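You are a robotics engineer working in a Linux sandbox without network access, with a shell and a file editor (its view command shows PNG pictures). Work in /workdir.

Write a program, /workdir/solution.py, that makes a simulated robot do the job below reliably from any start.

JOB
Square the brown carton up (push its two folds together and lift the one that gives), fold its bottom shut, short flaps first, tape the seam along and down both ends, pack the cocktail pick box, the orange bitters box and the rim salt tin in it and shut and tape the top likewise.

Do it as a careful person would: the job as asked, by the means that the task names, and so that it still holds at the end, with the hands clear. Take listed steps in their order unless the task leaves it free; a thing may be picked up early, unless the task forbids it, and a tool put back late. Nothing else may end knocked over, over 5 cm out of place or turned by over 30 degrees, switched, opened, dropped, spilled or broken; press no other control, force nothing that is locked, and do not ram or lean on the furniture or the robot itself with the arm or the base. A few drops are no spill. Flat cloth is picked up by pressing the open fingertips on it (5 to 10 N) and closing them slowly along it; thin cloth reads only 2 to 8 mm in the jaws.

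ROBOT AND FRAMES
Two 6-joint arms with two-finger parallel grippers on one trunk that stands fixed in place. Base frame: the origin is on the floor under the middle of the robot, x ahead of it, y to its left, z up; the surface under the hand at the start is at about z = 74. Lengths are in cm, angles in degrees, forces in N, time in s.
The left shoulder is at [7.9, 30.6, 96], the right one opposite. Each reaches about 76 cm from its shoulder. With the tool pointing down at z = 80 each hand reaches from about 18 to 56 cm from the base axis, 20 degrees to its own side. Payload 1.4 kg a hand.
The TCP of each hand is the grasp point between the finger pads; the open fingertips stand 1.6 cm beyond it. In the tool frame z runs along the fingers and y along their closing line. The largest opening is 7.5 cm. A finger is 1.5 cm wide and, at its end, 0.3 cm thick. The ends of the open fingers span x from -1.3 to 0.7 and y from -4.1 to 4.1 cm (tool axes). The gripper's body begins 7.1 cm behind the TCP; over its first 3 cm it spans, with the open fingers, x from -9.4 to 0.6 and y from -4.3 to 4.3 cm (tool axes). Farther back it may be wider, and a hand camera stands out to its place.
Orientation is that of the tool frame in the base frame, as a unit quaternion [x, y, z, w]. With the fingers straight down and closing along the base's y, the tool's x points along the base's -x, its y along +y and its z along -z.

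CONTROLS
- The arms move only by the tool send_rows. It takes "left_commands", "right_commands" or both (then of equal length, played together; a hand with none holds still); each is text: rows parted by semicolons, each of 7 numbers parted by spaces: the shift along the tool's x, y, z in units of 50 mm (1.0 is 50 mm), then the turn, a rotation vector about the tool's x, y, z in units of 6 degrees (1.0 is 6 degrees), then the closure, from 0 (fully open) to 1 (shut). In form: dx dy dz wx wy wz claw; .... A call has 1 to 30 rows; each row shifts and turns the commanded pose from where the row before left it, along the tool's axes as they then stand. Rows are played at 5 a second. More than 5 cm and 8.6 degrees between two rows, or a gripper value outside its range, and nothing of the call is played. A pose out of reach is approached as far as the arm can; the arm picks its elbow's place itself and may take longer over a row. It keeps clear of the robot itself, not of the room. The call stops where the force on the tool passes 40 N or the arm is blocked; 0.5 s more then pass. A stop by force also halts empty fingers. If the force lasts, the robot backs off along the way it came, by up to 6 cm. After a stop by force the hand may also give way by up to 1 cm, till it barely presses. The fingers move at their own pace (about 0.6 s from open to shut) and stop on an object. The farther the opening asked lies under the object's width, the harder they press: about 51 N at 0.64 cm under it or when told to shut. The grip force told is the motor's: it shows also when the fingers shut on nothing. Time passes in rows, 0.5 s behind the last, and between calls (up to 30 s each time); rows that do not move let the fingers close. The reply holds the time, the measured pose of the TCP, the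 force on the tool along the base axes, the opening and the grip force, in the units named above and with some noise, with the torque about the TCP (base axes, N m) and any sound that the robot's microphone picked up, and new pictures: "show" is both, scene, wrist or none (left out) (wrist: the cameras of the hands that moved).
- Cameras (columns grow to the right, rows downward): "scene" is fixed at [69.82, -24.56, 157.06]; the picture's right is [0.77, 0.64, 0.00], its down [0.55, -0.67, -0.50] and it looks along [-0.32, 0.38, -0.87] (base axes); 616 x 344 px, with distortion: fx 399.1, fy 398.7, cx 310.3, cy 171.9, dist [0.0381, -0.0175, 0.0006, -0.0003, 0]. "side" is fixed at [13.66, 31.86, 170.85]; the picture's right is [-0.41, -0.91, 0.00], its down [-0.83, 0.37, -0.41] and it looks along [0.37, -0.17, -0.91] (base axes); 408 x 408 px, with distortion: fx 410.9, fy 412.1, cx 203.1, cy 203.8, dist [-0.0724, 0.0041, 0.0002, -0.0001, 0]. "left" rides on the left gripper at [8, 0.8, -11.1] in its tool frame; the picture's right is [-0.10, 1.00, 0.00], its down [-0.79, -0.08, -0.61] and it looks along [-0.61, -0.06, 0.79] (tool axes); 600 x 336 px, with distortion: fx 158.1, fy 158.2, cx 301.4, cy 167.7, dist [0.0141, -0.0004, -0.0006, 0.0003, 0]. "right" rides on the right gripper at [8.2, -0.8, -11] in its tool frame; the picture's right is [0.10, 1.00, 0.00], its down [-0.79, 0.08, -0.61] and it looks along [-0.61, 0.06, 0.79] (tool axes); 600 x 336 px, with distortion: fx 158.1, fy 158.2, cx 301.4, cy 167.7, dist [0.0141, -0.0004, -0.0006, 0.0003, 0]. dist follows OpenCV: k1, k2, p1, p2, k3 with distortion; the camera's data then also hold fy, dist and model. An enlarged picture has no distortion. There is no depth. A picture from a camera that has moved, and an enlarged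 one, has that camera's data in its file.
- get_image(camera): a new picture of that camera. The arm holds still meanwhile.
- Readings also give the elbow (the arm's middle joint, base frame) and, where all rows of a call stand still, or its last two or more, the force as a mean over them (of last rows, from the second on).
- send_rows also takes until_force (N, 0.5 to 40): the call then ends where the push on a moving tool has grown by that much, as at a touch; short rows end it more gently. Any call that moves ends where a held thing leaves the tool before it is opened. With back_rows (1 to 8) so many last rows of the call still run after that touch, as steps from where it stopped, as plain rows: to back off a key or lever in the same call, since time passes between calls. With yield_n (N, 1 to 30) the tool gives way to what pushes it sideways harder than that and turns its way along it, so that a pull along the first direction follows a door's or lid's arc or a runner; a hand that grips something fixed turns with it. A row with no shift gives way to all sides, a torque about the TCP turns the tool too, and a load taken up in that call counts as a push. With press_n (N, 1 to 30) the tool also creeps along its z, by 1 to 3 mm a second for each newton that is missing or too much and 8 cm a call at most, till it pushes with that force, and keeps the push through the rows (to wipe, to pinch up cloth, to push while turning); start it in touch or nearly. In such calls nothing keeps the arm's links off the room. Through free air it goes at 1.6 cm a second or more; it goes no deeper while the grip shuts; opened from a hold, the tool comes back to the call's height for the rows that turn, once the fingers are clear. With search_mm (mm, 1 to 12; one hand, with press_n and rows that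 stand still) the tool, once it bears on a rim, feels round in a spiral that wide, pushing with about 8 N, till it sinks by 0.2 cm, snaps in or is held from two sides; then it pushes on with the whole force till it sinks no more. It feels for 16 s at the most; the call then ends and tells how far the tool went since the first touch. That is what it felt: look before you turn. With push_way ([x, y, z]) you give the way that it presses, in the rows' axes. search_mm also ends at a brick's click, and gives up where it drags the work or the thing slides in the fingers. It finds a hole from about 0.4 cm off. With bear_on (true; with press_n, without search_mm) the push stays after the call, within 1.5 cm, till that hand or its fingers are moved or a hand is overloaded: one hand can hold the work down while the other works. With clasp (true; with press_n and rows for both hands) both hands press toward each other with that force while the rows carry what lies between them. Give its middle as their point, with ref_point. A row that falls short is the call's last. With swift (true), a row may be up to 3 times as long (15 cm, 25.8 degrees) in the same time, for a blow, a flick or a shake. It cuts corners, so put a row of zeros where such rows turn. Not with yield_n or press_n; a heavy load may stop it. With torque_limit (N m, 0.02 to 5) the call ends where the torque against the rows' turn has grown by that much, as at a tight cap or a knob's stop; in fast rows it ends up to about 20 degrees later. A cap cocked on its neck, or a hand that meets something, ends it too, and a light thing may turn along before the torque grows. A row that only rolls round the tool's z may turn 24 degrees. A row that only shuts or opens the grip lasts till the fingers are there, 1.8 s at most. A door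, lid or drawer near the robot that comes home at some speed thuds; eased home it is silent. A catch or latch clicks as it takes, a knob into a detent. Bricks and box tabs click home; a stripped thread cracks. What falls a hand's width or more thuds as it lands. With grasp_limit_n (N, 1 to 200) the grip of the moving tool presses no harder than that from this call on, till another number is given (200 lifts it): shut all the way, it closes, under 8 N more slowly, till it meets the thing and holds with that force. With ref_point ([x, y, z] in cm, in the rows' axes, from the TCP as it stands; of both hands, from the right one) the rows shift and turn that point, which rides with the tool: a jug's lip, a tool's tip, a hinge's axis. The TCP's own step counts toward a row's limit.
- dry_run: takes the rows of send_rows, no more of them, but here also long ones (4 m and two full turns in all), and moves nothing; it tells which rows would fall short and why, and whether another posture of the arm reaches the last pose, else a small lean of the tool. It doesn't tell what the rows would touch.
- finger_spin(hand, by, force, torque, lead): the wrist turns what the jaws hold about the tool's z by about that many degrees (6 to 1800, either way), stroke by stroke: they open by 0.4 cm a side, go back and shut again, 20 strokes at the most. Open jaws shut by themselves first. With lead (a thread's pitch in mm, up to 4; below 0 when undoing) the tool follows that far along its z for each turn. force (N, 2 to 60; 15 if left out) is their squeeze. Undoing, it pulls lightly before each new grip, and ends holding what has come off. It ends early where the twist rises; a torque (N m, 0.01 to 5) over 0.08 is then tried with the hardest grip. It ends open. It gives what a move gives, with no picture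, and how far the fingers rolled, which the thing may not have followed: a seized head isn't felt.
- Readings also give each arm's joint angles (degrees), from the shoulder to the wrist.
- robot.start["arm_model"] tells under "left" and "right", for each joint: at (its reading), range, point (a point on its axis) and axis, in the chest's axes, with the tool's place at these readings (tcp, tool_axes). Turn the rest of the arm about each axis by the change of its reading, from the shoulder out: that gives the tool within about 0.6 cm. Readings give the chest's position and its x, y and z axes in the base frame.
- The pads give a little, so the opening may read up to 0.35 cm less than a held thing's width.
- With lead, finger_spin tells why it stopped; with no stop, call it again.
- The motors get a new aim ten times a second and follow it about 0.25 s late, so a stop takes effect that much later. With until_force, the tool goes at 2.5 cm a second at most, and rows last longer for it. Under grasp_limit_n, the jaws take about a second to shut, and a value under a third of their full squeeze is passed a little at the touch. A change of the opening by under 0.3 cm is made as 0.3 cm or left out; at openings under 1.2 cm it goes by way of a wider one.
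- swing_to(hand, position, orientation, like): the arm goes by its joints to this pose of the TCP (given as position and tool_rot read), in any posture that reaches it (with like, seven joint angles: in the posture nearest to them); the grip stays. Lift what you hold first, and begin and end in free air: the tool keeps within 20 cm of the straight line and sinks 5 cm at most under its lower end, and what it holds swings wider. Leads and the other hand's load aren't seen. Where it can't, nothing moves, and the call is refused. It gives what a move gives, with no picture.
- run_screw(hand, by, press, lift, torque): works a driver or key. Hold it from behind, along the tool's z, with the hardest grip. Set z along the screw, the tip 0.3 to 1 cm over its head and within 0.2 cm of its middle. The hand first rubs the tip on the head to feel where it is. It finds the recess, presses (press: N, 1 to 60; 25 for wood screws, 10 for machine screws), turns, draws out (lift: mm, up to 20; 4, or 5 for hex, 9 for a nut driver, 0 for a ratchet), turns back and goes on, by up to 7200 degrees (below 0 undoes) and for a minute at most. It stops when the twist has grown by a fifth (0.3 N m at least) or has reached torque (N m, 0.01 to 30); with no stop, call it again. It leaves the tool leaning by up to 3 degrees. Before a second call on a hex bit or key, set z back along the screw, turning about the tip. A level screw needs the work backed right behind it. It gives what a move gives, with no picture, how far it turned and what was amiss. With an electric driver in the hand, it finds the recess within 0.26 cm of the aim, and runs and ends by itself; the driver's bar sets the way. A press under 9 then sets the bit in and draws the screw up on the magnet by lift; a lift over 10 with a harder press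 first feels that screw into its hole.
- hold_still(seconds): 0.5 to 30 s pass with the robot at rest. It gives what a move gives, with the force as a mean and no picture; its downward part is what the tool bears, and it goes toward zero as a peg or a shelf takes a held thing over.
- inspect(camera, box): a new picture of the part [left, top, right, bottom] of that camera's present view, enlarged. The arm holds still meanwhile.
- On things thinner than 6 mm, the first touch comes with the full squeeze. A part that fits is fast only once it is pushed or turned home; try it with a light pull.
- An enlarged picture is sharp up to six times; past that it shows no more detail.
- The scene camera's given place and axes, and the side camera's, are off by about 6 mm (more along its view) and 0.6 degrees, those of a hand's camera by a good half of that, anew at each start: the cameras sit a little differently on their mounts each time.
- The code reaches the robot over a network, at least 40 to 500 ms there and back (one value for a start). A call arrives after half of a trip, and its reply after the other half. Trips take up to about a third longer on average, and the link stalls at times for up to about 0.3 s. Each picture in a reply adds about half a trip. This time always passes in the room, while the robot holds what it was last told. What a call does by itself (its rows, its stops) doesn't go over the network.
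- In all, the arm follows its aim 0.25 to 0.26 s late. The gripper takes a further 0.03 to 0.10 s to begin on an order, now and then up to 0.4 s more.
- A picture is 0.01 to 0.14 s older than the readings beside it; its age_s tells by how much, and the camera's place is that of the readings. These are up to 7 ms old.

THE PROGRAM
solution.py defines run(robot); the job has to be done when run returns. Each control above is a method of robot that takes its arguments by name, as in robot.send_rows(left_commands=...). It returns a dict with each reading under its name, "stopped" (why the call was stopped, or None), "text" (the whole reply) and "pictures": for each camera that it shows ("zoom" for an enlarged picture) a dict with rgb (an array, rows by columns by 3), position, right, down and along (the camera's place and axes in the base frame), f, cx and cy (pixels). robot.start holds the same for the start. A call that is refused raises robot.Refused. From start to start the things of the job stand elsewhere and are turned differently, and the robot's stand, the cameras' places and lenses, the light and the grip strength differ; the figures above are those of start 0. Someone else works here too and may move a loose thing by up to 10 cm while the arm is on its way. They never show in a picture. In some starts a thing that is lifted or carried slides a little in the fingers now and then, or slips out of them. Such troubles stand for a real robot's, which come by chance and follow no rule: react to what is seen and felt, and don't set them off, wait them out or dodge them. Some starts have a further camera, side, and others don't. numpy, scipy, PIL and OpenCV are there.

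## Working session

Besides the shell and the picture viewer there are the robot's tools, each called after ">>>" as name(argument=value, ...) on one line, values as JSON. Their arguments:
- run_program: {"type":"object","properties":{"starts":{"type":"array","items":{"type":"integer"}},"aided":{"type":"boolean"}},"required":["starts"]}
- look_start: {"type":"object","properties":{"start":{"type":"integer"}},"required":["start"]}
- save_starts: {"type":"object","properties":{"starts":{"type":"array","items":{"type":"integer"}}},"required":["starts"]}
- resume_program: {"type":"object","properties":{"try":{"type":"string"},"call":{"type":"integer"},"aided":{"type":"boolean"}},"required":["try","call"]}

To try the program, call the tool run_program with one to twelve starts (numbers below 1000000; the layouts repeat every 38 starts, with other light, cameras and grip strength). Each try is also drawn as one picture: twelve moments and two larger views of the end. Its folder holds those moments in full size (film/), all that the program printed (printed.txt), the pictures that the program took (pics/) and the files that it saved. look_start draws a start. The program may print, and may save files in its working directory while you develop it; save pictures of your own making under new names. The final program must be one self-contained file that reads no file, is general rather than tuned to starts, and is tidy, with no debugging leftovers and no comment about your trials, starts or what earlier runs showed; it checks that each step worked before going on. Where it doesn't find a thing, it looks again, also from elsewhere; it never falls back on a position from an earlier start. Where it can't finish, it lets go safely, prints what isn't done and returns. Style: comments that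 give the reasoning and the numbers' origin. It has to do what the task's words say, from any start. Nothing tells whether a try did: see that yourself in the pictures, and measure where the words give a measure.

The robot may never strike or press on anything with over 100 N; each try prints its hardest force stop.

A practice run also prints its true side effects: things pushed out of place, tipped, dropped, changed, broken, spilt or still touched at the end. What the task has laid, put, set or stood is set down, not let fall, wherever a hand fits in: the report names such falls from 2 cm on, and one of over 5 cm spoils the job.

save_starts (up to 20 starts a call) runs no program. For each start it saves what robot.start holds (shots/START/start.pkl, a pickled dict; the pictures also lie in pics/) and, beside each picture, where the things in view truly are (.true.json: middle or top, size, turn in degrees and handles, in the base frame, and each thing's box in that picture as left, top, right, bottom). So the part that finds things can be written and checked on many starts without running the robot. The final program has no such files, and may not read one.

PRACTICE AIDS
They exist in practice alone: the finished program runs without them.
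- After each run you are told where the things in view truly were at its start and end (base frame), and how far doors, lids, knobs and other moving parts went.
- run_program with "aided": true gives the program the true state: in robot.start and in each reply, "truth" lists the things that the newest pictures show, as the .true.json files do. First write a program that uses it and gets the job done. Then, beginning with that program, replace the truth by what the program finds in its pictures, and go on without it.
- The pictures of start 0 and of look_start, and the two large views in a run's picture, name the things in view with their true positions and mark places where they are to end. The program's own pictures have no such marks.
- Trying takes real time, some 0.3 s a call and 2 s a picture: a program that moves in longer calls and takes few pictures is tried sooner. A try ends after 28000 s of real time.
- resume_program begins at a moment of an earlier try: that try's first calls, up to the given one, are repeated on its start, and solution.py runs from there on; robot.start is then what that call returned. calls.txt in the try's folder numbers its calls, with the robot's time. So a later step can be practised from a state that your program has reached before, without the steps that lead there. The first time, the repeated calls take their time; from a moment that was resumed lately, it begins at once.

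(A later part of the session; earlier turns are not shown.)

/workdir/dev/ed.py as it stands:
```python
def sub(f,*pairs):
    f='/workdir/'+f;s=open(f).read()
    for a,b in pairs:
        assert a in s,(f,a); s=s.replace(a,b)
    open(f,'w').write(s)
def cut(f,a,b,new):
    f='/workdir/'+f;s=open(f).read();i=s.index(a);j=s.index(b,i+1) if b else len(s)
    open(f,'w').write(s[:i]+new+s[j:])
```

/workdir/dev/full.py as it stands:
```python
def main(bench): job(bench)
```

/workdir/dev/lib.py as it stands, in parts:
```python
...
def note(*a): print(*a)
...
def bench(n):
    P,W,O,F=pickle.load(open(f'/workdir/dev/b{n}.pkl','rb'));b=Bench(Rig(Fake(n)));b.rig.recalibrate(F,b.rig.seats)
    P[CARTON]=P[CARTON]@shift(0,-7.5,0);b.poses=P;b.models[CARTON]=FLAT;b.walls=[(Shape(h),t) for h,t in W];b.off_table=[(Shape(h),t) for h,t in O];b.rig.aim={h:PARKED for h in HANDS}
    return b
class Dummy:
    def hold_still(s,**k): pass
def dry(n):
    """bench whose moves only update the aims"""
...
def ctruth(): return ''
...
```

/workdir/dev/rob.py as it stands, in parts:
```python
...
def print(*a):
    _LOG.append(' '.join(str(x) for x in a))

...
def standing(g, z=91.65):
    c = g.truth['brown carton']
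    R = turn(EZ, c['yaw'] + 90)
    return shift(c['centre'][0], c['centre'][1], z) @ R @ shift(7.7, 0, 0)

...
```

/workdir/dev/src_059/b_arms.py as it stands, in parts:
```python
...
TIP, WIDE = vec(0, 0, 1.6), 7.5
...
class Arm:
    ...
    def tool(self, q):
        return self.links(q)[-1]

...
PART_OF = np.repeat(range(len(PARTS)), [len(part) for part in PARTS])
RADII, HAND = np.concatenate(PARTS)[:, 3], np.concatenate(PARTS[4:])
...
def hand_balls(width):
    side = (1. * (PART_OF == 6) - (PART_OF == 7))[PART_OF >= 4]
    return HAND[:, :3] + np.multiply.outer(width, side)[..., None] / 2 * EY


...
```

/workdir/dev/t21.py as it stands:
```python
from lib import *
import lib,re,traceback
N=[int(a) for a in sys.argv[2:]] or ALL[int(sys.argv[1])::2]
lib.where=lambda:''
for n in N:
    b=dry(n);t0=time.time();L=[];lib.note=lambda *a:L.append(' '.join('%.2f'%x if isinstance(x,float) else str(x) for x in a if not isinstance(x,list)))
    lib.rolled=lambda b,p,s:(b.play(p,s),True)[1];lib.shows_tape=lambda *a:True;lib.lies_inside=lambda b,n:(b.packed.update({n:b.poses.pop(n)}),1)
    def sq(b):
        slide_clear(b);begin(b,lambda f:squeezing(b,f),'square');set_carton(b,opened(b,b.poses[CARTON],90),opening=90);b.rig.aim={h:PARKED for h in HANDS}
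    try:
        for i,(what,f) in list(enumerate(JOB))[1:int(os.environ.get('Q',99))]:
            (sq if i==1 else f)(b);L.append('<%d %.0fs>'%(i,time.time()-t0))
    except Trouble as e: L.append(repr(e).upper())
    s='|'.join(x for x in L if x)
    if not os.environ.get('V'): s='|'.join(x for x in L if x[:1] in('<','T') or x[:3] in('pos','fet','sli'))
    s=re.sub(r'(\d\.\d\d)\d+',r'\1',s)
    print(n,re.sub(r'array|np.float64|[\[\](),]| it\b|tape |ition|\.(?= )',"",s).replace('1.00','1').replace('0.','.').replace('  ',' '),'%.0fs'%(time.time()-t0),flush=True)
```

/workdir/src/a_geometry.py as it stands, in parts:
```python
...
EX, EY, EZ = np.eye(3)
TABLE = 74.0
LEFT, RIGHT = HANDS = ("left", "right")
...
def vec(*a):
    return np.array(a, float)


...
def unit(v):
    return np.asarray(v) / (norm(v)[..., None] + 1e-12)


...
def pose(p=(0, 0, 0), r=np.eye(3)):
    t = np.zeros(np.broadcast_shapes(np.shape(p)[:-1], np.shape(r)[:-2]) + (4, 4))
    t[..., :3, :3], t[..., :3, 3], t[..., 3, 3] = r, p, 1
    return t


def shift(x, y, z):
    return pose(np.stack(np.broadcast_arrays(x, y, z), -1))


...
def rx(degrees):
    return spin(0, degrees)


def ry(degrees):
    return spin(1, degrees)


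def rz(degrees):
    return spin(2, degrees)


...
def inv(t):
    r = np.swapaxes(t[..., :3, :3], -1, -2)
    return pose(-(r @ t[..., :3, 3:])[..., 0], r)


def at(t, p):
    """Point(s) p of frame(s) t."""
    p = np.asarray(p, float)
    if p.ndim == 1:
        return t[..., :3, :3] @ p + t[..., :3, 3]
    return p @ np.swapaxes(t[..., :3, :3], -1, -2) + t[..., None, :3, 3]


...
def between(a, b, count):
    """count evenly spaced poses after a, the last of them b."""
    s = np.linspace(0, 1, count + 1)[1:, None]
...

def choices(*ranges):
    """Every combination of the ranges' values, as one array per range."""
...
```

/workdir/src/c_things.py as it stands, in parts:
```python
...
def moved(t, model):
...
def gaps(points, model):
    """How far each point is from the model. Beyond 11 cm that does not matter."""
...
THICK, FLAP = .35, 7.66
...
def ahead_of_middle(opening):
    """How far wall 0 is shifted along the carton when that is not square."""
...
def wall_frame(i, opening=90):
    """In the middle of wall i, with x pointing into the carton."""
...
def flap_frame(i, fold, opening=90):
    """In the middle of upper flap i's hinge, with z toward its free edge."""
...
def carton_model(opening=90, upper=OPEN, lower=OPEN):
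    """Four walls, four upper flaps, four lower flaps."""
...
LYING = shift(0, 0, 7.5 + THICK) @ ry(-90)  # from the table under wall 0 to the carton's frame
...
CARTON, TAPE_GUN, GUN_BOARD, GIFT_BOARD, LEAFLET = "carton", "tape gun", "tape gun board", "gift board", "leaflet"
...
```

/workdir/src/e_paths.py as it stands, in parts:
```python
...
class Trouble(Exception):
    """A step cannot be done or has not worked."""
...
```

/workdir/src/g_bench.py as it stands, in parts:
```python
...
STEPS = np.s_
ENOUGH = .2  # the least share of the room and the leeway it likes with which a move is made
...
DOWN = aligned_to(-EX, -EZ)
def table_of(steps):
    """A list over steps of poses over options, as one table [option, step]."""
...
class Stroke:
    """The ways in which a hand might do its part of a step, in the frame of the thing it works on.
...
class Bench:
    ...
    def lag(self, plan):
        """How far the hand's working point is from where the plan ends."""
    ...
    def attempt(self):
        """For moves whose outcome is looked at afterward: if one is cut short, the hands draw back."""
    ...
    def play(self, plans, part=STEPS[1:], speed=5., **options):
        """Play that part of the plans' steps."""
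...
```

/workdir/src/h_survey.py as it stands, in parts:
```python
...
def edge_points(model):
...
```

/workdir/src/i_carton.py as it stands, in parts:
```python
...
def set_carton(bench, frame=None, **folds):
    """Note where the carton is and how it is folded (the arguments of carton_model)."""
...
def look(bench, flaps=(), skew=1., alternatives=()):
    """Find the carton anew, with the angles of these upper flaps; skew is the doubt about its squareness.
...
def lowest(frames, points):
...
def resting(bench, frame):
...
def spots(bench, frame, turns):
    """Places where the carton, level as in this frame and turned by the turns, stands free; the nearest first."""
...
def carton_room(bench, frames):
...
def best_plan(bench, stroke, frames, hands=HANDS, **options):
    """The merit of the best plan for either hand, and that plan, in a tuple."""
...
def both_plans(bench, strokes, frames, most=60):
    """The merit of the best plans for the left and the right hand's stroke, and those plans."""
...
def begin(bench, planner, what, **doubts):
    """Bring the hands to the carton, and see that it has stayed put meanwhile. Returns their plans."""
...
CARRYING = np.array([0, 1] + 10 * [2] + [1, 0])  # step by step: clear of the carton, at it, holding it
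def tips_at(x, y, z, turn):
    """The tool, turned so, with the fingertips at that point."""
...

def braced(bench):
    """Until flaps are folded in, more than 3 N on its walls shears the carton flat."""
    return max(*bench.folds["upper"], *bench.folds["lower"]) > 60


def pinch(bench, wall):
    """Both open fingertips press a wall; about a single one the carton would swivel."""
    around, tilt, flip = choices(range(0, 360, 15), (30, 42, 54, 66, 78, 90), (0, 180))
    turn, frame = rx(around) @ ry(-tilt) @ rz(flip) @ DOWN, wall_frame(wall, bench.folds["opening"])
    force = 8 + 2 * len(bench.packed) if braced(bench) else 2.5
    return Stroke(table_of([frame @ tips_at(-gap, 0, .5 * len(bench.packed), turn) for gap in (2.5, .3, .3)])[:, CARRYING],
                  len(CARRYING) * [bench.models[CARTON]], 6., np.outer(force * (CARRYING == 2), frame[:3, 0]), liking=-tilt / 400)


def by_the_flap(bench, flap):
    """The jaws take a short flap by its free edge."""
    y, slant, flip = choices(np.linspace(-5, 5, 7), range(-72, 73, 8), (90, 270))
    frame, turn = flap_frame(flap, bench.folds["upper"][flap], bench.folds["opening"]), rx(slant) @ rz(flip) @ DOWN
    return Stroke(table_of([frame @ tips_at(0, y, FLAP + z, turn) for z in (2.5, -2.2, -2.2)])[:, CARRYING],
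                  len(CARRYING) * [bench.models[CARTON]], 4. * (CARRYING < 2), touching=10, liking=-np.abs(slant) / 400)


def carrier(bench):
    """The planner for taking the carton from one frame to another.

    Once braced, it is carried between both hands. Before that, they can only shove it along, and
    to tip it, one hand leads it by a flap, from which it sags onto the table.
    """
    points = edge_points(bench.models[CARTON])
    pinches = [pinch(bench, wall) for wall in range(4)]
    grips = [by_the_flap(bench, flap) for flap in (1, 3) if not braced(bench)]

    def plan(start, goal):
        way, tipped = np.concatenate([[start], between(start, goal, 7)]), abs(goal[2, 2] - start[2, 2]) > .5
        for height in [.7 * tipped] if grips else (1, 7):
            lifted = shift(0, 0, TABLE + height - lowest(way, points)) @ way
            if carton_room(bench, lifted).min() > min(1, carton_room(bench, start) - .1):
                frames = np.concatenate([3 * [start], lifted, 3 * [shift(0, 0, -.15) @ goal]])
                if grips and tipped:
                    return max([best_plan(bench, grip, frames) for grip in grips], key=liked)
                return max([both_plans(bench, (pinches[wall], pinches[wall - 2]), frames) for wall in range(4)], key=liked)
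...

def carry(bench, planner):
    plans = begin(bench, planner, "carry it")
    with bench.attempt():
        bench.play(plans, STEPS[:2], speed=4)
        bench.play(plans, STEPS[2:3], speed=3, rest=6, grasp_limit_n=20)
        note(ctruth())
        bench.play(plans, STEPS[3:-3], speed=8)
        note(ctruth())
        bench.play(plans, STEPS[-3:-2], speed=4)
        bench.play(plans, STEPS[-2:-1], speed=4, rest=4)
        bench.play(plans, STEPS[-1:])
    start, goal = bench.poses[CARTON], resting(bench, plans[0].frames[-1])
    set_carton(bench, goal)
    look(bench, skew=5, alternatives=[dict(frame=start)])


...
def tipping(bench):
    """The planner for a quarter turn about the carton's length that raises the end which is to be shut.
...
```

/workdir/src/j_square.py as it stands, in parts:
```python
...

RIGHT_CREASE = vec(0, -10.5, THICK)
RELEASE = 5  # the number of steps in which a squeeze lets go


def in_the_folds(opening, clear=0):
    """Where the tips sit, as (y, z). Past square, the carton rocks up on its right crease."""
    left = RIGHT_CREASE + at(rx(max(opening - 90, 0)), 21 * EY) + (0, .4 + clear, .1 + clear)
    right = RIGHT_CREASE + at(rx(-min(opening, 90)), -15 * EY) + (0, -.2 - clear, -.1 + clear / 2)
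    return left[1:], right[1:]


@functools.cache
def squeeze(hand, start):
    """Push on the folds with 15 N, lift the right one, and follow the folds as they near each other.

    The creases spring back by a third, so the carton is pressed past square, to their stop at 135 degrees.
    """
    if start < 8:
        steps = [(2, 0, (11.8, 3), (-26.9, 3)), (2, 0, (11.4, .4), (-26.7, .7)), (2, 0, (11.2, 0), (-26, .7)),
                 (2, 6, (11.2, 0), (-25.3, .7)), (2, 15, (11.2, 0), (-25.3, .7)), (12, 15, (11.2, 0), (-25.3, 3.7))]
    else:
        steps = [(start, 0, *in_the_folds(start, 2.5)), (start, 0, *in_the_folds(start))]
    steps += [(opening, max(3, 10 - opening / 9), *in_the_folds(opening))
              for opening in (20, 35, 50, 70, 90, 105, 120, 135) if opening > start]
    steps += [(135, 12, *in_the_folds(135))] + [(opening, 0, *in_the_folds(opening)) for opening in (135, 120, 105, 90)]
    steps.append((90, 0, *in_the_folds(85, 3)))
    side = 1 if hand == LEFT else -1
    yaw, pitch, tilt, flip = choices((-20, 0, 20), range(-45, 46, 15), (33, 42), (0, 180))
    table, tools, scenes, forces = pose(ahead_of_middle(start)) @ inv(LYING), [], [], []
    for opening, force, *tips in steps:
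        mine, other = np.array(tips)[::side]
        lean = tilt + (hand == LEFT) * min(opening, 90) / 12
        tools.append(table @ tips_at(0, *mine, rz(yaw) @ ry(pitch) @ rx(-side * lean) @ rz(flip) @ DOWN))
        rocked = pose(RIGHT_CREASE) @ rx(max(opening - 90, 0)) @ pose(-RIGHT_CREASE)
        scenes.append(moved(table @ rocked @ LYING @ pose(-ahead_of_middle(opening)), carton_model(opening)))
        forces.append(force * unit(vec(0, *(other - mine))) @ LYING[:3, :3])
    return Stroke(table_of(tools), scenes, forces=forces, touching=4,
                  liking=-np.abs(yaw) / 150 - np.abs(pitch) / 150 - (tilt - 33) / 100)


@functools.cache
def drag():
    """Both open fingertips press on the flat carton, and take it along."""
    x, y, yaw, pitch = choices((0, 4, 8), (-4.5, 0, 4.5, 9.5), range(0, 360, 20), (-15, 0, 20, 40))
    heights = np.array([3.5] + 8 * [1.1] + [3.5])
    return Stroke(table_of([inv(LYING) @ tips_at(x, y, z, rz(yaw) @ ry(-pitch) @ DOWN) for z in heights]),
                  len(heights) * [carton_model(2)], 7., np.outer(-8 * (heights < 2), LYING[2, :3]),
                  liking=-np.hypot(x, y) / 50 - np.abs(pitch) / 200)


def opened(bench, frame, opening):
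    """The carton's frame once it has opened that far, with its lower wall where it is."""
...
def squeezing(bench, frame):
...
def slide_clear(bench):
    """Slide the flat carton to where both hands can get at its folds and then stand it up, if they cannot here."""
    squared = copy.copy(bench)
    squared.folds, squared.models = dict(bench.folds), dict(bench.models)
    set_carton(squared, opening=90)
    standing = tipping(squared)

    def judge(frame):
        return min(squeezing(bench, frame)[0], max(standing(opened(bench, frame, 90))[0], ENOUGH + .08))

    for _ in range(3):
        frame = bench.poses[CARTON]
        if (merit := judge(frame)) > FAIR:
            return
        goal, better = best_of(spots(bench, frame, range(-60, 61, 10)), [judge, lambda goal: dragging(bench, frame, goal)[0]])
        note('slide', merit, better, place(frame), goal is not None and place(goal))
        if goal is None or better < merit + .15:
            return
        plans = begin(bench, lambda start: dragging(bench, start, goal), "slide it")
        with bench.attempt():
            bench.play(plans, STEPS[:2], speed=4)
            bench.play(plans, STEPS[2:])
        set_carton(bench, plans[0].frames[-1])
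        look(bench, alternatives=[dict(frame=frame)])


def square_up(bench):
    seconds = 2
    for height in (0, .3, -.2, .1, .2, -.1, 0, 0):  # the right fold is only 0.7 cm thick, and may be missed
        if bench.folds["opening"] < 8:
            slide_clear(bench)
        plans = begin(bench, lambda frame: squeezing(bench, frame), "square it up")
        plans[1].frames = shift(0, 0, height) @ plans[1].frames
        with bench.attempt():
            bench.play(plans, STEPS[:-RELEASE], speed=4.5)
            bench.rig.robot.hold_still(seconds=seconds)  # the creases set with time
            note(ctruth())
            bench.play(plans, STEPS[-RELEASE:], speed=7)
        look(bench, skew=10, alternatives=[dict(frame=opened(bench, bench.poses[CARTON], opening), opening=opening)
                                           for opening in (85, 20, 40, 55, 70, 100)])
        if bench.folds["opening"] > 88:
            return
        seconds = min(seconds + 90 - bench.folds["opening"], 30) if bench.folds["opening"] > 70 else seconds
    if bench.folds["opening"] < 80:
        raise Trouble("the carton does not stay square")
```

```bash
cd /workdir/dev
python3 - <<'E'
from ed import *
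cut('src/j_square.py','RIGHT_CREASE =','@functools.cache\ndef drag','''RIGHT_CREASE = vec(0, -10.5, THICK)
FEELING, RELEASE = 3, 5  # the number of steps in which a squeeze feels for the table, and in which it lets go


def in_the_folds(opening, clear=0):
    """Where the tips sit, as (y, z). Past square, the carton rocks up on its right crease."""
    left = RIGHT_CREASE + at(rx(max(opening - 90, 0)), 21 * EY) + (0, .4 + clear, .1 + clear)
    right = RIGHT_CREASE + at(rx(-min(opening, 90)), -15 * EY) + (0, -.2 - clear, -.1 + clear / 2)
    return left[1:], right[1:]


@functools.cache
def squeeze(hand, start):
    """Push on the folds, lift the right one, and follow the folds as they near each other.

    The right jaws are ajar at first, so that their fold is caught between them. The creases spring
    back by a third, so the carton is pressed past square, to their stop at 135 degrees.
    """
    if start < 8:
        steps = [(2, 0, (12, z), (-26.2, z)) for z in (3, 0, -.7, .7)] + [(2, 0, (11.4, .7), (-25.8, 1.1))]
        steps += [(2, force, (11.3, 0), (y, 1.1)) for force, y in ((0, -25.4), (1, -23.7), (10, -24.2))]
    else:
        steps = FEELING * [(start, 0, *in_the_folds(start, 2.5))] + [(start, 0, *in_the_folds(start))]
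    steps += [(opening, max(3, 10 - opening / 9), *in_the_folds(opening))
              for opening in (10, 20, 35, 50, 70, 90, 105, 120, 135) if opening > start]
    steps += [(135, 12, *in_the_folds(135))] + [(opening, 0, *in_the_folds(opening)) for opening in (135, 120, 105, 90)]
    steps.append((90, 0, *in_the_folds(85, 3)))
    side = 1 if hand == LEFT else -1
    widths = (hand == RIGHT) * np.interp(np.maximum.accumulate(list(map(first, steps))), (50, 105), (2.5, 0))
    yaw, pitch, tilt, flip = choices((-20, 0, 20), range(-45, 46, 15), (33, 42), (0, 180))
    table, tools, scenes, forces = pose(ahead_of_middle(start)) @ inv(LYING), [], [], []
    for (opening, force, *tips), width in zip(steps, widths):
        mine, other = np.array(tips)[::side]
        way, lean = unit(other - mine), tilt + (hand == LEFT) * min(opening, 90) / 12
        tip = mine + (opening > 8) * width / 3 * way  # so far the fold goes in between the jaws
        tools.append(table @ tips_at(0, *tip, rz(yaw) @ ry(pitch) @ rx(-side * lean) @ rz(flip) @ DOWN))
        rocked = pose(RIGHT_CREASE) @ rx(max(opening - 90, 0)) @ pose(-RIGHT_CREASE)
        scenes.append(moved(table @ rocked @ LYING @ pose(-ahead_of_middle(opening)), carton_model(opening)))
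        forces.append(force * vec(0, *way) @ LYING[:3, :3])
    return Stroke(table_of(tools), scenes, widths, forces, touching=4, liking=-np.abs(yaw) / 150 - np.abs(pitch) / 150 - side * (tilt - 33) / 100)


def feel_table(bench, plan):
    """Correct a plan by the height at which its fingertips, which touch the table, seem to be."""
    x, y = choices((-.6, .6), vec(-1, 1) * (bench.rig.opening(plan.hand) / 2 + .3))
    error = lowest(bench.rig.tool(plan.hand), TIP + np.stack([x, y, 0 * x], 1)) + .1 - TABLE  # the links give 1 mm
    note('felt', plan.hand, error, bench.lag(plan), bench.rig.reply[plan.hand + '_ft_force'])
    plan.frames = shift(0, 0, error) @ plan.frames


''')
cut('src/j_square.py','def square_up',None,'''def square_up(bench):
    seconds = 4
    for _ in range(6):
        if flat := bench.folds["opening"] < 8:
            slide_clear(bench)
        plans = begin(bench, lambda frame: squeezing(bench, frame), "square it up")
        with bench.attempt():
            bench.play(plans, STEPS[:FEELING], speed=3)
            for plan in plans if flat else ():
                feel_table(bench, plan)
            bench.play(plans, STEPS[FEELING:-RELEASE], speed=4)
            bench.rig.robot.hold_still(seconds=seconds)  # the creases set with time
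            note(ctruth())
            bench.play(plans, STEPS[-RELEASE:], speed=7)
        look(bench, skew=10, alternatives=[dict(frame=opened(bench, bench.poses[CARTON], opening), opening=opening)
                                           for opening in (85, 20, 40, 55, 70, 100)])
        if bench.folds["opening"] > 86:
            return
        seconds = min(seconds + 90 - bench.folds["opening"], 30) if bench.folds["opening"] > 70 else seconds
    if bench.folds["opening"] < 80:
        raise Trouble("the carton does not stay square")
''')
cut('src/i_carton.py','def braced','def carry(','''def braced(bench):
    """Until flaps are folded in, a few newtons on its walls shear the carton flat."""
    return max(*bench.folds["upper"], *bench.folds["lower"]) > 60


def pinch(bench, wall):
    """Both open fingertips press a wall; about a single one the carton would swivel."""
    around, tilt, flip = choices(range(0, 360, 15), (30, 42, 54, 66, 78, 90), (0, 180))
    turn, frame = rx(around) @ ry(-tilt) @ rz(flip) @ DOWN, wall_frame(wall, bench.folds["opening"])
    return Stroke(table_of([frame @ tips_at(-gap, 0, .5 * len(bench.packed), turn) for gap in (2.5, .2, .2)])[:, CARRYING],
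                  len(CARRYING) * [bench.models[CARTON]], 6., np.outer((10 + 2 * len(bench.packed)) * (CARRYING == 2), frame[:3, 0]))


def by_the_flap(bench, flap):
    """The jaws take a flap by its free edge."""
    y, slant, flip = choices(np.linspace(-5, 5, 7), range(-72, 73, 8), (90, 270))
    frame, turn = flap_frame(flap, bench.folds["upper"][flap], bench.folds["opening"]), rx(slant) @ rz(flip) @ DOWN
    rest = [part for i, part in enumerate(bench.models[CARTON]) if i != 4 + flap]
    return Stroke(table_of([frame @ tips_at(0, y, FLAP + z, turn) for z in (2.5, -2.2, -2.2)])[:, CARRYING],
                  len(CARRYING) * [rest], 3.5 * (CARRYING < 2), touching=0, liking=-np.abs(y) / 50)


def carrier(bench):
    """The planner for taking the carton from one frame to another.

    Once braced, it is carried between both hands. Before that, one hand leads it by a flap, from
    which it sags onto the table.
    """
    points = edge_points(bench.models[CARTON])
    holds = [(pinch if braced(bench) else by_the_flap)(bench, wall) for wall in range(4)]

    def plan(start, goal):
        way = np.concatenate([[start], between(start, goal, 7)])
        for height in (1, 7) if braced(bench) else [.5]:
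            lifted = shift(0, 0, TABLE + height - lowest(way, points)) @ way
            if carton_room(bench, lifted).min() > min(1, carton_room(bench, start) - .1):
                frames = np.concatenate([3 * [start], lifted, 3 * [shift(0, 0, -.15) @ goal]])
                return max([both_plans(bench, (holds[wall], holds[wall - 2]), frames) if braced(bench)
                            else best_plan(bench, holds[wall], frames) for wall in range(4)], key=liked)
        return -1, ()
    return plan


''')
E
cat > a.py <<'E'
from lib import *
b=dry(0);b.poses={CARTON:b.poses[CARTON]};b.walls=[];b.off_table=[]
print([len(squeeze(h,2).tools) for h in HANDS])
def M(p):
    for y in (-16,-4,4,12,20):
        print('%3d'%y,' | '.join(''.join('%d'%(9.9*min(1,max(0,p(resting(b,shift(x,y,0)@rz(a)@LYING))[0]))) for a in range(-50,51,10)) for x in (28,32,36,40,44,48)))
M(lambda f:squeezing(b,f))
set_carton(b,opening=90);t=time.time();M(tipping(b));print(time.time()-t)
E
python3 a.py
```

```text
[60, 62]
-16 00000000000 | 00008940000 | 00589997000 | 04799999600 | 03899999740 | 00689998750
 -4 00000000000 | 00008940000 | 00589995000 | 06799999400 | 03899999850 | 00689998764
  4 00000000000 | 00008940000 | 00589995000 | 05899999400 | 03899999820 | 00689999864
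 12 00000000000 | 00008940000 | 00589995000 | 01799999400 | 00689999820 | 00389998764
 20 00000000000 | 00008940000 | 00489994000 | 00389999300 | 00389998820 | 00038888750
-16 00000000000 | 90000000009 | 98000000009 | 99920000005 | 79995000200 | 85795054200
 -4 00000000000 | 00000000000 | 00000000000 | 00220000000 | 00002000000 | 85340004357
  4 00000000000 | 00000000000 | 00000000000 | 00000002200 | 00000020000 | 75345004358
 12 00000000000 | 90000000009 | 90000000087 | 40000002992 | 00000049970 | 20345002359
 20 00000000000 | 90000000009 | 98000000089 | 99000002999 | 97000009999 | 90025702998
26.626611471176147
```

```bash
cd /workdir/dev && cat > a.py <<'E'
from lib import *
b=dry(0);set_carton(b,opening=90)
frame=flap_frame(1,0);rest=[p for i,p in enumerate(b.models[CARTON]) if i!=5];mine=PART_OF>=4
for depth in (2.2,1.4):
  for flip in (90,270):
    for y in (-5.5,-3,0,3,5.5):
        S=np.arange(-72,73,8.);T=frame@tips_at(0,y,FLAP-depth,rx(S)@rz(flip)@DOWN)
        r=gaps(at(T,hand_balls(3.)),rest)-HAND[:,3]
        print(depth,flip,'%4.1f'%y,' '.join('%4.1f'%v if v>0 else '   -' for v in r.min(1)))
E
python3 a.py
```

```text
2.2 90 -5.5    -    -    -    -    -  0.2  1.5  1.7  1.6  1.5  1.1  0.7  0.3    -    -    -    -    -    -
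2.2 90 -3.0    -    -    -    -    -    -    -    -  1.3  2.8  3.6  3.1  2.5  1.8  1.2  0.6    -    -    -
2.2 90  0.0    -    -    -    -    -    -    -    -  0.7  1.8  2.9  4.0  5.1  4.4  3.5  2.5  1.5  0.6    -
2.2 90  3.0    -    -    -    -    -    -    -    -  0.0  0.7  1.5  2.2  2.9  3.5  3.3  2.3  1.7  1.4  0.0
2.2 90  5.5    -    -    -    -    -    -    -    -    -    -    -  0.3  0.8  1.2  1.4  0.9    -    -    -
2.2 270 -5.5    -    -    -  0.9  1.4  1.2  0.8  0.3    -    -    -    -    -    -    -    -    -    -    -
2.2 270 -3.0  0.0  1.4  1.7  2.3  3.3  3.5  2.9  2.2  1.5  0.7  0.0    -    -    -    -    -    -    -    -
2.2 270  0.0    -  0.6  1.5  2.5  3.5  4.4  5.1  4.0  2.9  1.8  0.7    -    -    -    -    -    -    -    -
2.2 270  3.0    -    -    -  0.6  1.2  1.8  2.5  3.1  3.6  2.8  1.3    -    -    -    -    -    -    -    -
2.2 270  5.5    -    -    -    -    -    -  0.3  0.7  1.1  1.5  1.6  1.7  1.5  0.2    -    -    -    -    -
1.4 90 -5.5    -    -    -    -    -  0.9  1.6  1.7  1.6  1.6  1.3  1.0  0.6  0.2    -    -    -    -    -
1.4 90 -3.0    -    -    -    -    -    -    -  0.6  2.1  3.5  3.7  3.3  2.9  2.3  1.7  1.1  0.4    -    -
1.4 90  0.0    -    -    -    -    -    -    -  0.4  1.5  2.6  3.6  4.7  5.5  4.9  4.0  3.1  2.1  1.2  0.2
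1.4 90  3.0    -    -    -    -    -    -    -  0.1  0.8  1.4  2.1  2.8  3.4  3.8  3.8  2.9  2.3  1.6  0.7
1.4 90  5.5    -    -    -    -    -    -    -    -    -  0.1  0.4  0.8  1.2  1.5  1.8  1.0  0.2    -    -
1.4 270 -5.5    -    -  0.2  1.0  1.8  1.5  1.2  0.8  0.4  0.1    -    -    -    -    -    -    -    -    -
1.4 270 -3.0  0.7  1.6  2.3  2.9  3.8  3.8  3.4  2.8  2.1  1.4  0.8  0.1    -    -    -    -    -    -    -
1.4 270  0.0  0.2  1.2  2.1  3.1  4.0  4.9  5.5  4.7  3.6  2.6  1.5  0.4    -    -    -    -    -    -    -
1.4 270  3.0    -    -  0.4  1.1  1.7  2.3  2.9  3.3  3.7  3.5  2.1  0.6    -    -    -    -    -    -    -
1.4 270  5.5    -    -    -    -    -  0.2  0.6  1.0  1.3  1.6  1.6  1.7  1.6  0.9    -    -    -    -    -
```

```bash
cd /workdir/dev && python3 - <<'E'
from ed import *
cut('src/i_carton.py','def by_the_flap','def carry(','''def by_the_flap(bench, flap):
    """The jaws come down on a short flap. If the carton lies, they push the long flap over it a little aside."""
    upper, opening = bench.folds["upper"], bench.folds["opening"]
    frame = flap_frame(flap, upper[flap], opening)
    up = (bench.poses[CARTON] @ frame)[2, :3].round()
    y, slant, flip = choices(np.unique(5.3 * up[1] + vec(-4, 0, 4) * up[2]), range(-64, 65, 8), (90, 270))
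    tools = tips_at(0, y, FLAP - 2.2, rx(slant - 90 * up[1]) @ rz(flip) @ DOWN)
    scene = carton_model(opening, upper + vec(35, 0, 35, 0) * abs(up[1]))
    del scene[4 + flap]
    return Stroke(table_of([frame @ pose(height * up) @ tools for height in (4.5, 0, 0)])[:, CARRYING],
                  len(CARRYING) * [scene], 3.5 * (CARRYING < 2), touching=0, liking=-np.abs(y) / 50 - np.abs(slant) / 400)


def carrier(bench):
    """The planner for taking the carton from one frame to another.

    Once braced, it is carried between both hands. Before that, one hand leads it by a flap, from
    which it sags onto the table.
    """
    points = edge_points(bench.models[CARTON])
    pinches = [pinch(bench, wall) for wall in range(4) if braced(bench)]
    grips = [by_the_flap(bench, flap) for flap in (1, 3) if not pinches]

    def plan(start, goal):
        way = np.concatenate([[start], between(start, goal, 7)])
        for height in (1, 7) if pinches else [.5]:
            lifted = shift(0, 0, TABLE + height - lowest(way, points)) @ way
            if carton_room(bench, lifted).min() > min(1, carton_room(bench, start) - .1):
                frames = np.concatenate([3 * [start], lifted, 3 * [shift(0, 0, -.15) @ goal]])
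                return max([both_plans(bench, (pinches[wall], pinches[wall - 2]), frames) for wall in range(len(pinches))]
                           + [best_plan(bench, grip, frames) for grip in grips], key=liked)
        return -1, ()
    return plan


''')
sub('src/j_square.py',('choices((-20, 0, 20), range(-45, 46, 15)','choices(range(-30, 31, 15), range(-45, 46, 15)'))
E
cat > a.py <<'E'
from lib import *
b=dry(0);b.poses={CARTON:b.poses[CARTON]};b.walls=[];b.off_table=[]
def M(p):
    for y in (-16,-4,4,12,20):
        print('%3d'%y,' | '.join(''.join('%d'%(9.9*min(1,max(0,p(resting(b,shift(x,y,0)@rz(a)@LYING))[0]))) for a in range(-50,51,10)) for x in (30,33,36,40,44,48)))
M(lambda f:squeezing(b,f))
set_carton(b,opening=90);print(len(by_the_flap(b,1).tools));t=time.time();M(tipping(b));print(time.time()-t)
E
python3 a.py
```

```text
-16 00000800000 | 00049980000 | 00599997100 | 05799999600 | 05899998740 | 00789997653
 -4 00000800000 | 00049980000 | 00599995000 | 05899999400 | 06899999851 | 01789998764
  4 00000800000 | 00049980000 | 00599995000 | 05799999400 | 05899999821 | 00789999764
 12 00000800000 | 00049980000 | 00489995000 | 05799999400 | 00789999821 | 00579998763
 20 00000800000 | 00048990000 | 00479994000 | 00689999300 | 00579998720 | 00078888753
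24
-16 00000000739 | 99099002089 | 99999999999 | 99999999999 | 99999999999 | 99999999999
 -4 00070000777 | 99094029099 | 99999999999 | 99999999999 | 99999999999 | 99999999999
  4 00090000777 | 99090059099 | 99999999999 | 99999999999 | 99999999999 | 99999999999
 12 00060000999 | 97050099099 | 99999999999 | 99999999999 | 99999999999 | 99999999999
 20 00000000599 | 99000094099 | 99579999999 | 99449999999 | 99989999999 | 99999999999
14.654592275619507
```

```bash
cd /workdir/dev && python3 - <<'E'
from ed import *
sub('src/j_square.py',('spots(bench, frame, range(-60, 61, 10))','spots(bench, frame, [0])'),('np.outer(-8 * (heights < 2)','np.outer(-12 * (heights < 2)'),
 ('and take it along."""','and take it along. They cannot turn it."""'),
 ('min(squeezing(bench, frame)[0], max(standing(opened(bench, frame, 90))[0], ENOUGH + .08))','min(squeezing(bench, frame)[0], max(standing(opened(bench, frame, 90))[0], ENOUGH + .02))'))
E
(V=1 Q=5 timeout 560 python3 t21.py 0 0 13 21 12 3 > /tmp/d0 2>&1 &  V=1 Q=5 timeout 560 python3 t21.py 1 7 17 22 16 28 > /tmp/d1 2>&1; wait); cat /tmp/d0 /tmp/d1 | cut -c1-700
```

```text
0 square .67|<1 0s>|carry 1|<2 0s>|fold .69|fold .57|fold 1|fold 1|<3 6s>|fetch gun -1 1 . . . -45.0|take gun 1 right|pos -1 .99 44. 9. -105 -115|carry 1|take gun 1 right|it .99|<4 14s> 14s
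13 square .86|<1 0s>|carry 1|<2 0s>|fold .69|fold .56|fold 1|fold 1|<3 6s>|fetch gun -1 1 . . . 29.99|take gun 1 right|pos -1 .71 41. . -110 -100|carry 1|take gun 1 right|it .71|<4 13s> 13s
21 square .86|<1 0s>|carry 1|<2 0s>|fold .56|fold .56|fold 1|fold 1|<3 6s>|fetch gun -1 1 . . . 59.99|take gun 1 right|pos -1 .83 41. 12. -100 -100|carry 1|take gun 1 right|it .83|<4 13s> 13s
12 slide -1 .20 37.4 2.11 81.85 False|TROUBLE'THE HANDS CANNOT GET AT THE CARTON TO SQUARE' 2s
3 slide -1.94 .20 29.46 -2.98 81.85 False|TROUBLE'THE HANDS CANNOT GET AT THE CARTON TO SQUARE' 2s
7 square .66|<1 0s>|carry 1|<2 0s>|fold .57|fold .53|fold 1|fold 1|<3 6s>|fetch gun -1 .88 . . . 45.0|take gun 1 right|pos -1 .73 41. 6. 80 -260|carry 1|take gun .88 right|it .73|<4 13s> 13s
17 slide -1.86 .20 3.33 -4.55 81.85 False|TROUBLE'THE HANDS CANNOT GET AT THE CARTON TO SQUARE' 1s
22 square .85|<1 0s>|carry 1|<2 0s>|pos -1 .69 47. 9. -179 -269|carry 1|fold .69|pos -1 .69 47. 9. -209 -179|carry 1|fold .69|fold 1|fold 1|<3 11s>|fetch gun -1 .79 . . . 45.0|take gun 1 right|pos -1 .97 47. 3. 71 -209|carry 1|pos -1 .97 47. 3. 71 -249|carry 1|take gun .79 right|it .97|<4 27s> 27s
16 slide -.79 .66 34.65 23.1 81.85 41  30  81.85|slide 1|square .66|<1 1s>|carry .74|<2 2s>|fold .56|pos -1 .69 38. 36. 50 -230|carry .43|pos .43 .69 35. 33. 40 60|carry .70|fold .69|fold 1|fold 1|<3 24s>|fetch gun -1 .62 -8. -6. . 45.0|take gun 1 right|pos -1 .20 False|take gun .62 right|TROUBLE'THE HANDS CANNOT GET AT THE CARTON TO TAPE IT' 32s
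28 slide -1 .20 32.67 -31.49 81.85 False|TROUBLE'THE HANDS CANNOT GET AT THE CARTON TO SQUARE' 0s
```

```bash
cd /workdir/dev && ./B full.py
```

```text
(no output)
```

>>> run_program(starts=[2,5,7,8], aided=true)

```text
start 2: the program ran to its end; ended at 834 s after 402 calls; force stops 24, the hardest at 54 N; side effects: none; picture: runs/066_start2/film.png
truly, at the start (base frame, cm): brown carton middle [37.1, 4.4, 74.2], turned -74.0 degrees; cocktail pick box middle [53.5, 39.4, 76.0], turned 143.0 degrees; brown carton inside top [32.8, 3.2, 81.8], turned -74.0 degrees; orange bitters box middle [48.2, 32.1, 76.9], turned 143.0 degrees; rim salt tin middle [59.1, 46.9, 76.8], turned 143.0 degrees; brown carton left bottom flap middle [28.1, 5.0, 74.8], turned to 0.0 degrees (shut 90.0, open 0.0); brown carton front bottom flap middle [28.5, 2.0, 74.2], turned to 0.0 degrees (shut 90.0, open 0.0); brown carton left wall middle [36.3, 7.3, 74.8], turned to 2.0 degrees (shut 90.0, open 0.0); brown carton back bottom flap middle [32.7, -12.5, 75.1], turned to 0.0 degrees (shut 90.0, open 0.0); brown carton back wall middle [41.2, -10.0, 75.1], turned to 178.0 degrees (shut 90.0, open 0.0); brown carton left top flap middle [44.4, 9.6, 74.8], turned to 0.0 degrees (shut 90.0, open 0.0); brown carton front top flap middle [45.6, 6.8, 74.2], turned to 0.0 degrees (shut 90.0, open 0.0); brown carton back top flap middle [49.7, -7.6, 75.1], turned to 0.0 degrees (shut 90.0, open 0.0); gift board middle [53.8, 39.8, 74.4], turned 143.0 degrees
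truly, at the end (base frame, cm): brown carton middle [37.1, 4.4, 74.2], turned -74.0 degrees; cocktail pick box middle [53.5, 39.4, 76.0], turned 143.0 degrees; brown carton inside top [32.8, 3.2, 81.8], turned -74.0 degrees; orange bitters box middle [48.2, 32.1, 76.9], turned 143.0 degrees; rim salt tin middle [59.1, 46.9, 76.8], turned 143.0 degrees; brown carton left bottom flap middle [28.1, 5.0, 74.8], turned to 0.0 degrees (shut 90.0, open 0.0); brown carton back bottom flap middle [32.7, -12.5, 75.1], turned to 0.0 degrees (shut 90.0, open 0.0); brown carton front bottom flap middle [28.5, 2.0, 74.2], turned to 0.0 degrees (shut 90.0, open 0.0); brown carton left wall middle [36.3, 7.3, 74.8], turned to 2.0 degrees (shut 90.0, open 0.0); brown carton back wall middle [41.2, -10.0, 75.1], turned to 178.0 degrees (shut 90.0, open 0.0); brown carton left top flap middle [44.4, 9.6, 74.8], turned to 0.0 degrees (shut 90.0, open 0.0); brown carton front top flap middle [45.6, 6.8, 74.2], turned to 0.0 degrees (shut 90.0, open 0.0); brown carton back top flap middle [49.7, -7.6, 75.1], turned to 0.0 degrees (shut 90.0, open 0.0); red tape gun middle [45.5, -35.1, 77.8], turned 10.0 degrees; tape gun board middle [46.0, -35.3, 74.4], turned -80.0 degrees
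truly, parts that move: brown carton left bottom flap turns from 90 (shut) to 0 (open) degrees: 0 at the start, 0 to 0 on the way, 0 at the end; brown carton front bottom flap turns from 90 (shut) to 0 (open) degrees: 0 at the start, 0 to 0 on the way, 0 at the end; brown carton left wall turns from 90 (shut) to 0 (open) degrees: 2 at the start, 2 to 2 on the way, 2 at the end; brown carton back bottom flap turns from 90 (shut) to 0 (open) degrees: 0 at the start, 0 to 0 on the way, 0 at the end; brown carton back wall turns from 90 (shut) to 0 (open) degrees: 178 at the start, 178 to 178 on the way, 178 at the end; brown carton left top flap turns from 90 (shut) to 0 (open) degrees: 0 at the start, 0 to 0 on the way, 0 at the end; brown carton front top flap turns from 90 (shut) to 0 (open) degrees: 0 at the start, 0 to 0 on the way, 0 at the end; brown carton back top flap turns from 90 (shut) to 0 (open) degrees: 0 at the start, 0 to 0 on the way, 0 at the end

start 5: the program ran to its end; ended at 1082 s after 552 calls; force stops 24, the hardest at 64 N; side effects: carton right bottom is still touched; picture: runs/066_start5/film.png
truly, at the start (base frame, cm): brown carton middle [35.7, 10.9, 74.2], turned -84.0 degrees; cocktail pick box middle [45.3, 38.0, 76.0], turned -115.0 degrees; brown carton inside top [31.3, 10.4, 81.8], turned -84.0 degrees; orange bitters box middle [53.4, 34.1, 76.9], turned -115.0 degrees; rim salt tin middle [36.9, 42.0, 76.8], turned -115.0 degrees; brown carton back bottom flap middle [28.5, -5.0, 75.1], turned to 0.0 degrees (shut 90.0, open 0.0); brown carton front bottom flap middle [26.9, 9.9, 74.2], turned to 0.1 degrees (shut 90.0, open 0.0); brown carton left bottom flap middle [26.9, 13.0, 74.8], turned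 to 0.0 degrees (shut 90.0, open 0.0); brown carton back wall middle [37.4, -4.0, 75.1], turned to 178.0 degrees (shut 90.0, open 0.0); brown carton right bottom flap middle [29.3, -7.9, 74.4], turned to -0.0 degrees (shut 90.0, open 0.0); brown carton left wall middle [35.4, 13.9, 74.8], turned to 2.0 degrees (shut 90.0, open 0.0); brown carton right wall middle [37.7, -7.0, 74.4], turned to 2.0 degrees (shut 90.0, open 0.0); gift board middle [44.8, 38.2, 74.4], turned -115.0 degrees; brown carton back top flap middle [46.2, -3.0, 75.1], turned to 0.0 degrees (shut 90.0, open 0.0); brown carton front top flap middle [44.5, 11.9, 74.2], turned to 0.1 degrees (shut 90.0, open 0.0); brown carton left top flap middle [43.8, 14.8, 74.8], turned to 0.0 degrees (shut 90.0, open 0.0)
truly, at the end (base frame, cm): brown carton middle [25.5, -11.8, 89.5], turned -116.0 degrees; cocktail pick box middle [45.3, 38.0, 76.0], turned -115.0 degrees; brown carton inside top [33.3, -13.9, 93.2], turned -116.0 degrees; orange bitters box middle [53.4, 34.1, 76.9], turned -115.0 degrees; rim salt tin middle [36.9, 42.0, 76.8], turned -115.0 degrees; brown carton right bottom flap middle [28.8, -23.1, 101.6], turned to -0.9 degrees (shut 90.0, open 0.0); brown carton front bottom flap middle [27.4, -9.1, 97.7], turned to -0.4 degrees (shut 90.0, open 0.0); brown carton back bottom flap middle [38.6, -18.6, 98.2], turned to 11.1 degrees (shut 90.0, open 0.0); brown carton right wall middle [27.1, -25.6, 93.7], turned to 76.0 degrees (shut 90.0, open 0.0); brown carton left bottom flap middle [37.6, -5.2, 93.7], turned to 1.0 degrees (shut 90.0, open 0.0); brown carton back wall middle [37.3, -21.6, 90.0], turned to 104.0 degrees (shut 90.0, open 0.0); brown carton right top flap middle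 [25.3, -28.2, 85.8], turned to 0.1 degrees (shut 90.0, open 0.0); brown carton left wall middle [35.8, -7.8, 85.8], turned to 76.0 degrees (shut 90.0, open 0.0); brown carton front top flap middle [23.6, -14.5, 81.2], turned to -1.0 degrees (shut 90.0, open 0.0); brown carton back top flap middle [35.4, -24.3, 81.7], turned to 1.5 degrees (shut 90.0, open 0.0); brown carton left top flap middle [33.9, -10.4, 78.0], turned to 1.4 degrees (shut 90.0, open 0.0)
truly, parts that move: brown carton back bottom flap turns from 90 (shut) to 0 (open) degrees: 0 at the start, 0 to 25.1 on the way, 11.1 at the end; brown carton front bottom flap turns from 90 (shut) to 0 (open) degrees: 0.1 at the start, -0.5 to 2.7 on the way, -0.4 at the end; brown carton left bottom flap turns from 90 (shut) to 0 (open) degrees: 0 at the start, -1.5 to 6 on the way, 1 at the end; brown carton back wall turns from 90 (shut) to 0 (open) degrees: 178 at the start, 45 to 178 on the way, 104 at the end; brown carton right bottom flap turns from 90 (shut) to 0 (open) degrees: -0 at the start, -3.7 to 4.4 on the way, -0.9 at the end; brown carton left wall turns from 90 (shut) to 0 (open) degrees: 2 at the start, 2 to 135 on the way, 76 at the end; brown carton right wall turns from 90 (shut) to 0 (open) degrees: 2 at the start, 2 to 135 on the way, 76 at the end; brown carton back top flap turns from 90 (shut) to 0 (open) degrees: 0 at the start, -1.7 to 1.5 on the way, 1.5 at the end

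start 7: the program ran to its end; ended at 754 s after 423 calls; force stops 23, the hardest at 53 N; side effects: none; picture: runs/066_start7/film.png
truly, at the start (base frame, cm): brown carton middle [41.3, 7.4, 74.2], turned -50.0 degrees; cocktail pick box middle [38.1, 35.5, 76.0], turned 94.0 degrees; brown carton inside top [37.8, 4.5, 81.8], turned -50.0 degrees; orange bitters box middle [29.1, 35.0, 76.9], turned 94.0 degrees; rim salt tin middle [47.4, 36.1, 76.8], turned 94.0 degrees; brown carton left bottom flap middle [32.8, 4.2, 74.8], turned to 0.0 degrees (shut 90.0, open 0.0); brown carton front bottom flap middle [34.5, 1.7, 74.2], turned to 0.0 degrees (shut 90.0, open 0.0); gift board middle [38.6, 35.6, 74.4], turned 94.0 degrees; brown carton left wall middle [39.3, 9.7, 74.8], turned to 2.0 degrees (shut 90.0, open 0.0); brown carton back bottom flap middle [44.1, -9.8, 75.1], turned to 0.0 degrees (shut 90.0, open 0.0); brown carton left top flap middle [45.9, 15.1, 74.8], turned to 0.0 degrees (shut 90.0, open 0.0); brown carton back wall middle [50.9, -4.1, 75.1], turned to 178.0 degrees (shut 90.0, open 0.0); brown carton front top flap middle [48.1, 13.1, 74.2], turned to 0.0 degrees (shut 90.0, open 0.0); brown carton back top flap middle [57.7, 1.5, 75.1], turned to 0.0 degrees (shut 90.0, open 0.0); red tape gun middle [43.4, -33.6, 77.8], turned 2.0 degrees; tape gun board middle [43.9, -33.9, 74.4], turned -88.0 degrees
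truly, at the end (base frame, cm): brown carton middle [37.2, 7.7, 74.2], turned -93.0 degrees; cocktail pick box middle [38.1, 35.5, 76.0], turned 94.0 degrees; brown carton inside top [32.7, 7.9, 81.8], turned -93.0 degrees; orange bitters box middle [29.1, 35.0, 76.9], turned 94.0 degrees; rim salt tin middle [47.4, 36.1, 76.8], turned 94.0 degrees; brown carton left bottom flap middle [28.9, 11.2, 74.8], turned to -0.1 degrees (shut 90.0, open 0.0); brown carton back bottom flap middle [27.4, -6.8, 75.1], turned to -0.4 degrees (shut 90.0, open 0.0); brown carton right bottom flap middle [27.6, -9.8, 74.5], turned to 0.3 degrees (shut 90.0, open 0.0); brown carton front bottom flap middle [28.3, 8.2, 74.2], turned to 0.2 degrees (shut 90.0, open 0.0); brown carton left wall middle [37.3, 10.7, 74.8], turned to 2.0 degrees (shut 90.0, open 0.0); brown carton back wall middle [36.3, -7.3, 75.1], turned to 178.0 degrees (shut 90.0, open 0.0); brown carton right wall middle [36.1, -10.3, 74.4], turned to 2.0 degrees (shut 90.0, open 0.0); brown carton left top flap middle [45.8, 10.2, 74.8], turned to 0.1 degrees (shut 90.0, open 0.0); brown carton right top flap middle [44.6, -10.8, 74.5], turned to 0.8 degrees (shut 90.0, open 0.0); brown carton back top flap middle [45.1, -7.8, 75.1], turned to -0.6 degrees (shut 90.0, open 0.0); brown carton front top flap middle [46.0, 7.1, 74.2], turned to 0.2 degrees (shut 90.0, open 0.0)
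truly, parts that move: brown carton left bottom flap turns from 90 (shut) to 0 (open) degrees: 0 at the start, -0.1 to 0 on the way, -0.1 at the end; brown carton front bottom flap turns from 90 (shut) to 0 (open) degrees: 0 at the start, 0 to 0.2 on the way, 0.2 at the end; brown carton left wall turns from 90 (shut) to 0 (open) degrees: 2 at the start, 2 to 2 on the way, 2 at the end; brown carton back bottom flap turns from 90 (shut) to 0 (open) degrees: 0 at the start, -0.4 to 0 on the way, -0.4 at the end; brown carton left top flap turns from 90 (shut) to 0 (open) degrees: 0 at the start, -6.4 to 0.1 on the way, 0.1 at the end; brown carton back wall turns from 90 (shut) to 0 (open) degrees: 178 at the start, 178 to 178 on the way, 178 at the end; brown carton front top flap turns from 90 (shut) to 0 (open) degrees: 0 at the start, 0 to 7.1 on the way, 0.2 at the end; brown carton back top flap turns from 90 (shut) to 0 (open) degrees: 0 at the start, -2.8 to 0 on the way, -0.6 at the end

start 8: the program ran to its end; ended at 304 s after 137 calls; force stops 3, the hardest at 61 N; side effects: carton right bottom is still touched; carton front bottom is still touched; picture: runs/066_start8/film.png
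truly, at the start (base frame, cm): brown carton middle [42.3, 2.7, 74.2], turned -69.0 degrees; cocktail pick box middle [49.1, 42.5, 76.0], turned 60.0 degrees; brown carton inside top [38.2, 1.1, 81.8], turned -69.0 degrees; orange bitters box middle [41.2, 47.0, 76.9], turned 60.0 degrees; rim salt tin middle [57.1, 37.9, 76.8], turned 60.0 degrees; brown carton left bottom flap middle [33.3, 2.5, 74.8], turned to 0.0 degrees (shut 90.0, open 0.0); brown carton front bottom flap middle [34.0, -0.4, 74.2], turned to 0.0 degrees (shut 90.0, open 0.0); brown carton left wall middle [41.3, 5.5, 74.8], turned to 2.0 degrees (shut 90.0, open 0.0); brown carton back bottom flap middle [39.3, -14.5, 75.1], turned to 0.0 degrees (shut 90.0, open 0.0); brown carton back wall middle [47.6, -11.4, 75.1], turned to 178.0 degrees (shut 90.0, open 0.0); brown carton left top flap middle [49.2, 8.5, 74.8], turned to 0.0 degrees (shut 90.0, open 0.0); brown carton front top flap middle [50.7, 5.8, 74.2], turned to 0.0 degrees (shut 90.0, open 0.0); gift board middle [49.5, 42.3, 74.4], turned 60.0 degrees; brown carton back top flap middle [55.9, -8.2, 75.1], turned to 0.0 degrees (shut 90.0, open 0.0); red tape gun middle [40.8, -34.2, 77.8], turned 4.0 degrees; tape gun board middle [41.3, -34.5, 74.4], turned -86.0 degrees
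truly, at the end (base frame, cm): brown carton middle [23.8, 1.1, 80.7], turned -90.0 degrees; cocktail pick box middle [49.1, 42.5, 76.0], turned 60.0 degrees; brown carton inside top [24.1, 1.1, 89.6], turned -90.0 degrees; orange bitters box middle [41.2, 47.0, 76.9], turned 60.0 degrees; rim salt tin middle [57.1, 37.9, 76.8], turned 60.0 degrees; brown carton back bottom flap middle [16.8, -13.9, 86.3], turned to -1.3 degrees (shut 90.0, open 0.0); brown carton right bottom flap middle [16.8, -16.9, 85.6], turned to 1.5 degrees (shut 90.0, open 0.0); brown carton front bottom flap middle [16.3, 1.1, 85.6], turned to 1.8 degrees (shut 90.0, open 0.0); brown carton back wall middle [24.3, -13.8, 81.5], turned to 178.0 degrees (shut 90.0, open 0.0); brown carton left bottom flap middle [17.0, 4.1, 85.9], turned to -1.3 degrees (shut 90.0, open 0.0); brown carton left wall middle [24.1, 4.2, 81.3], turned to 2.0 degrees (shut 90.0, open 0.0); brown carton back top flap middle [31.8, -13.8, 76.8], turned to -1.2 degrees (shut 90.0, open 0.0); brown carton front top flap middle [31.3, 1.2, 76.1], turned to 2.0 degrees (shut 90.0, open 0.0); brown carton left top flap middle [31.3, 4.2, 76.8], turned to -1.5 degrees (shut 90.0, open 0.0); gift board middle [49.5, 42.3, 74.4], turned 60.0 degrees; red tape gun middle [40.8, -34.4, 77.8], turned 4.0 degrees
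truly, parts that move: brown carton left bottom flap turns from 90 (shut) to 0 (open) degrees: 0 at the start, -6.9 to 0.3 on the way, -1.3 at the end; brown carton front bottom flap turns from 90 (shut) to 0 (open) degrees: 0 at the start, -0.1 to 7.6 on the way, 1.8 at the end; brown carton left wall turns from 90 (shut) to 0 (open) degrees: 2 at the start, 2 to 2 on the way, 2 at the end; brown carton back bottom flap turns from 90 (shut) to 0 (open) degrees: 0 at the start, -7 to 0 on the way, -1.3 at the end; brown carton back wall turns from 90 (shut) to 0 (open) degrees: 178 at the start, 178 to 178 on the way, 178 at the end; brown carton left top flap turns from 90 (shut) to 0 (open) degrees: 0 at the start, -10.4 to 0 on the way, -1.5 at the end; brown carton front top flap turns from 90 (shut) to 0 (open) degrees: 0 at the start, 0 to 11.3 on the way, 2 at the end; brown carton back top flap turns from 90 (shut) to 0 (open) degrees: 0 at the start, -9.4 to 0 on the way, -1.2 at the end
```

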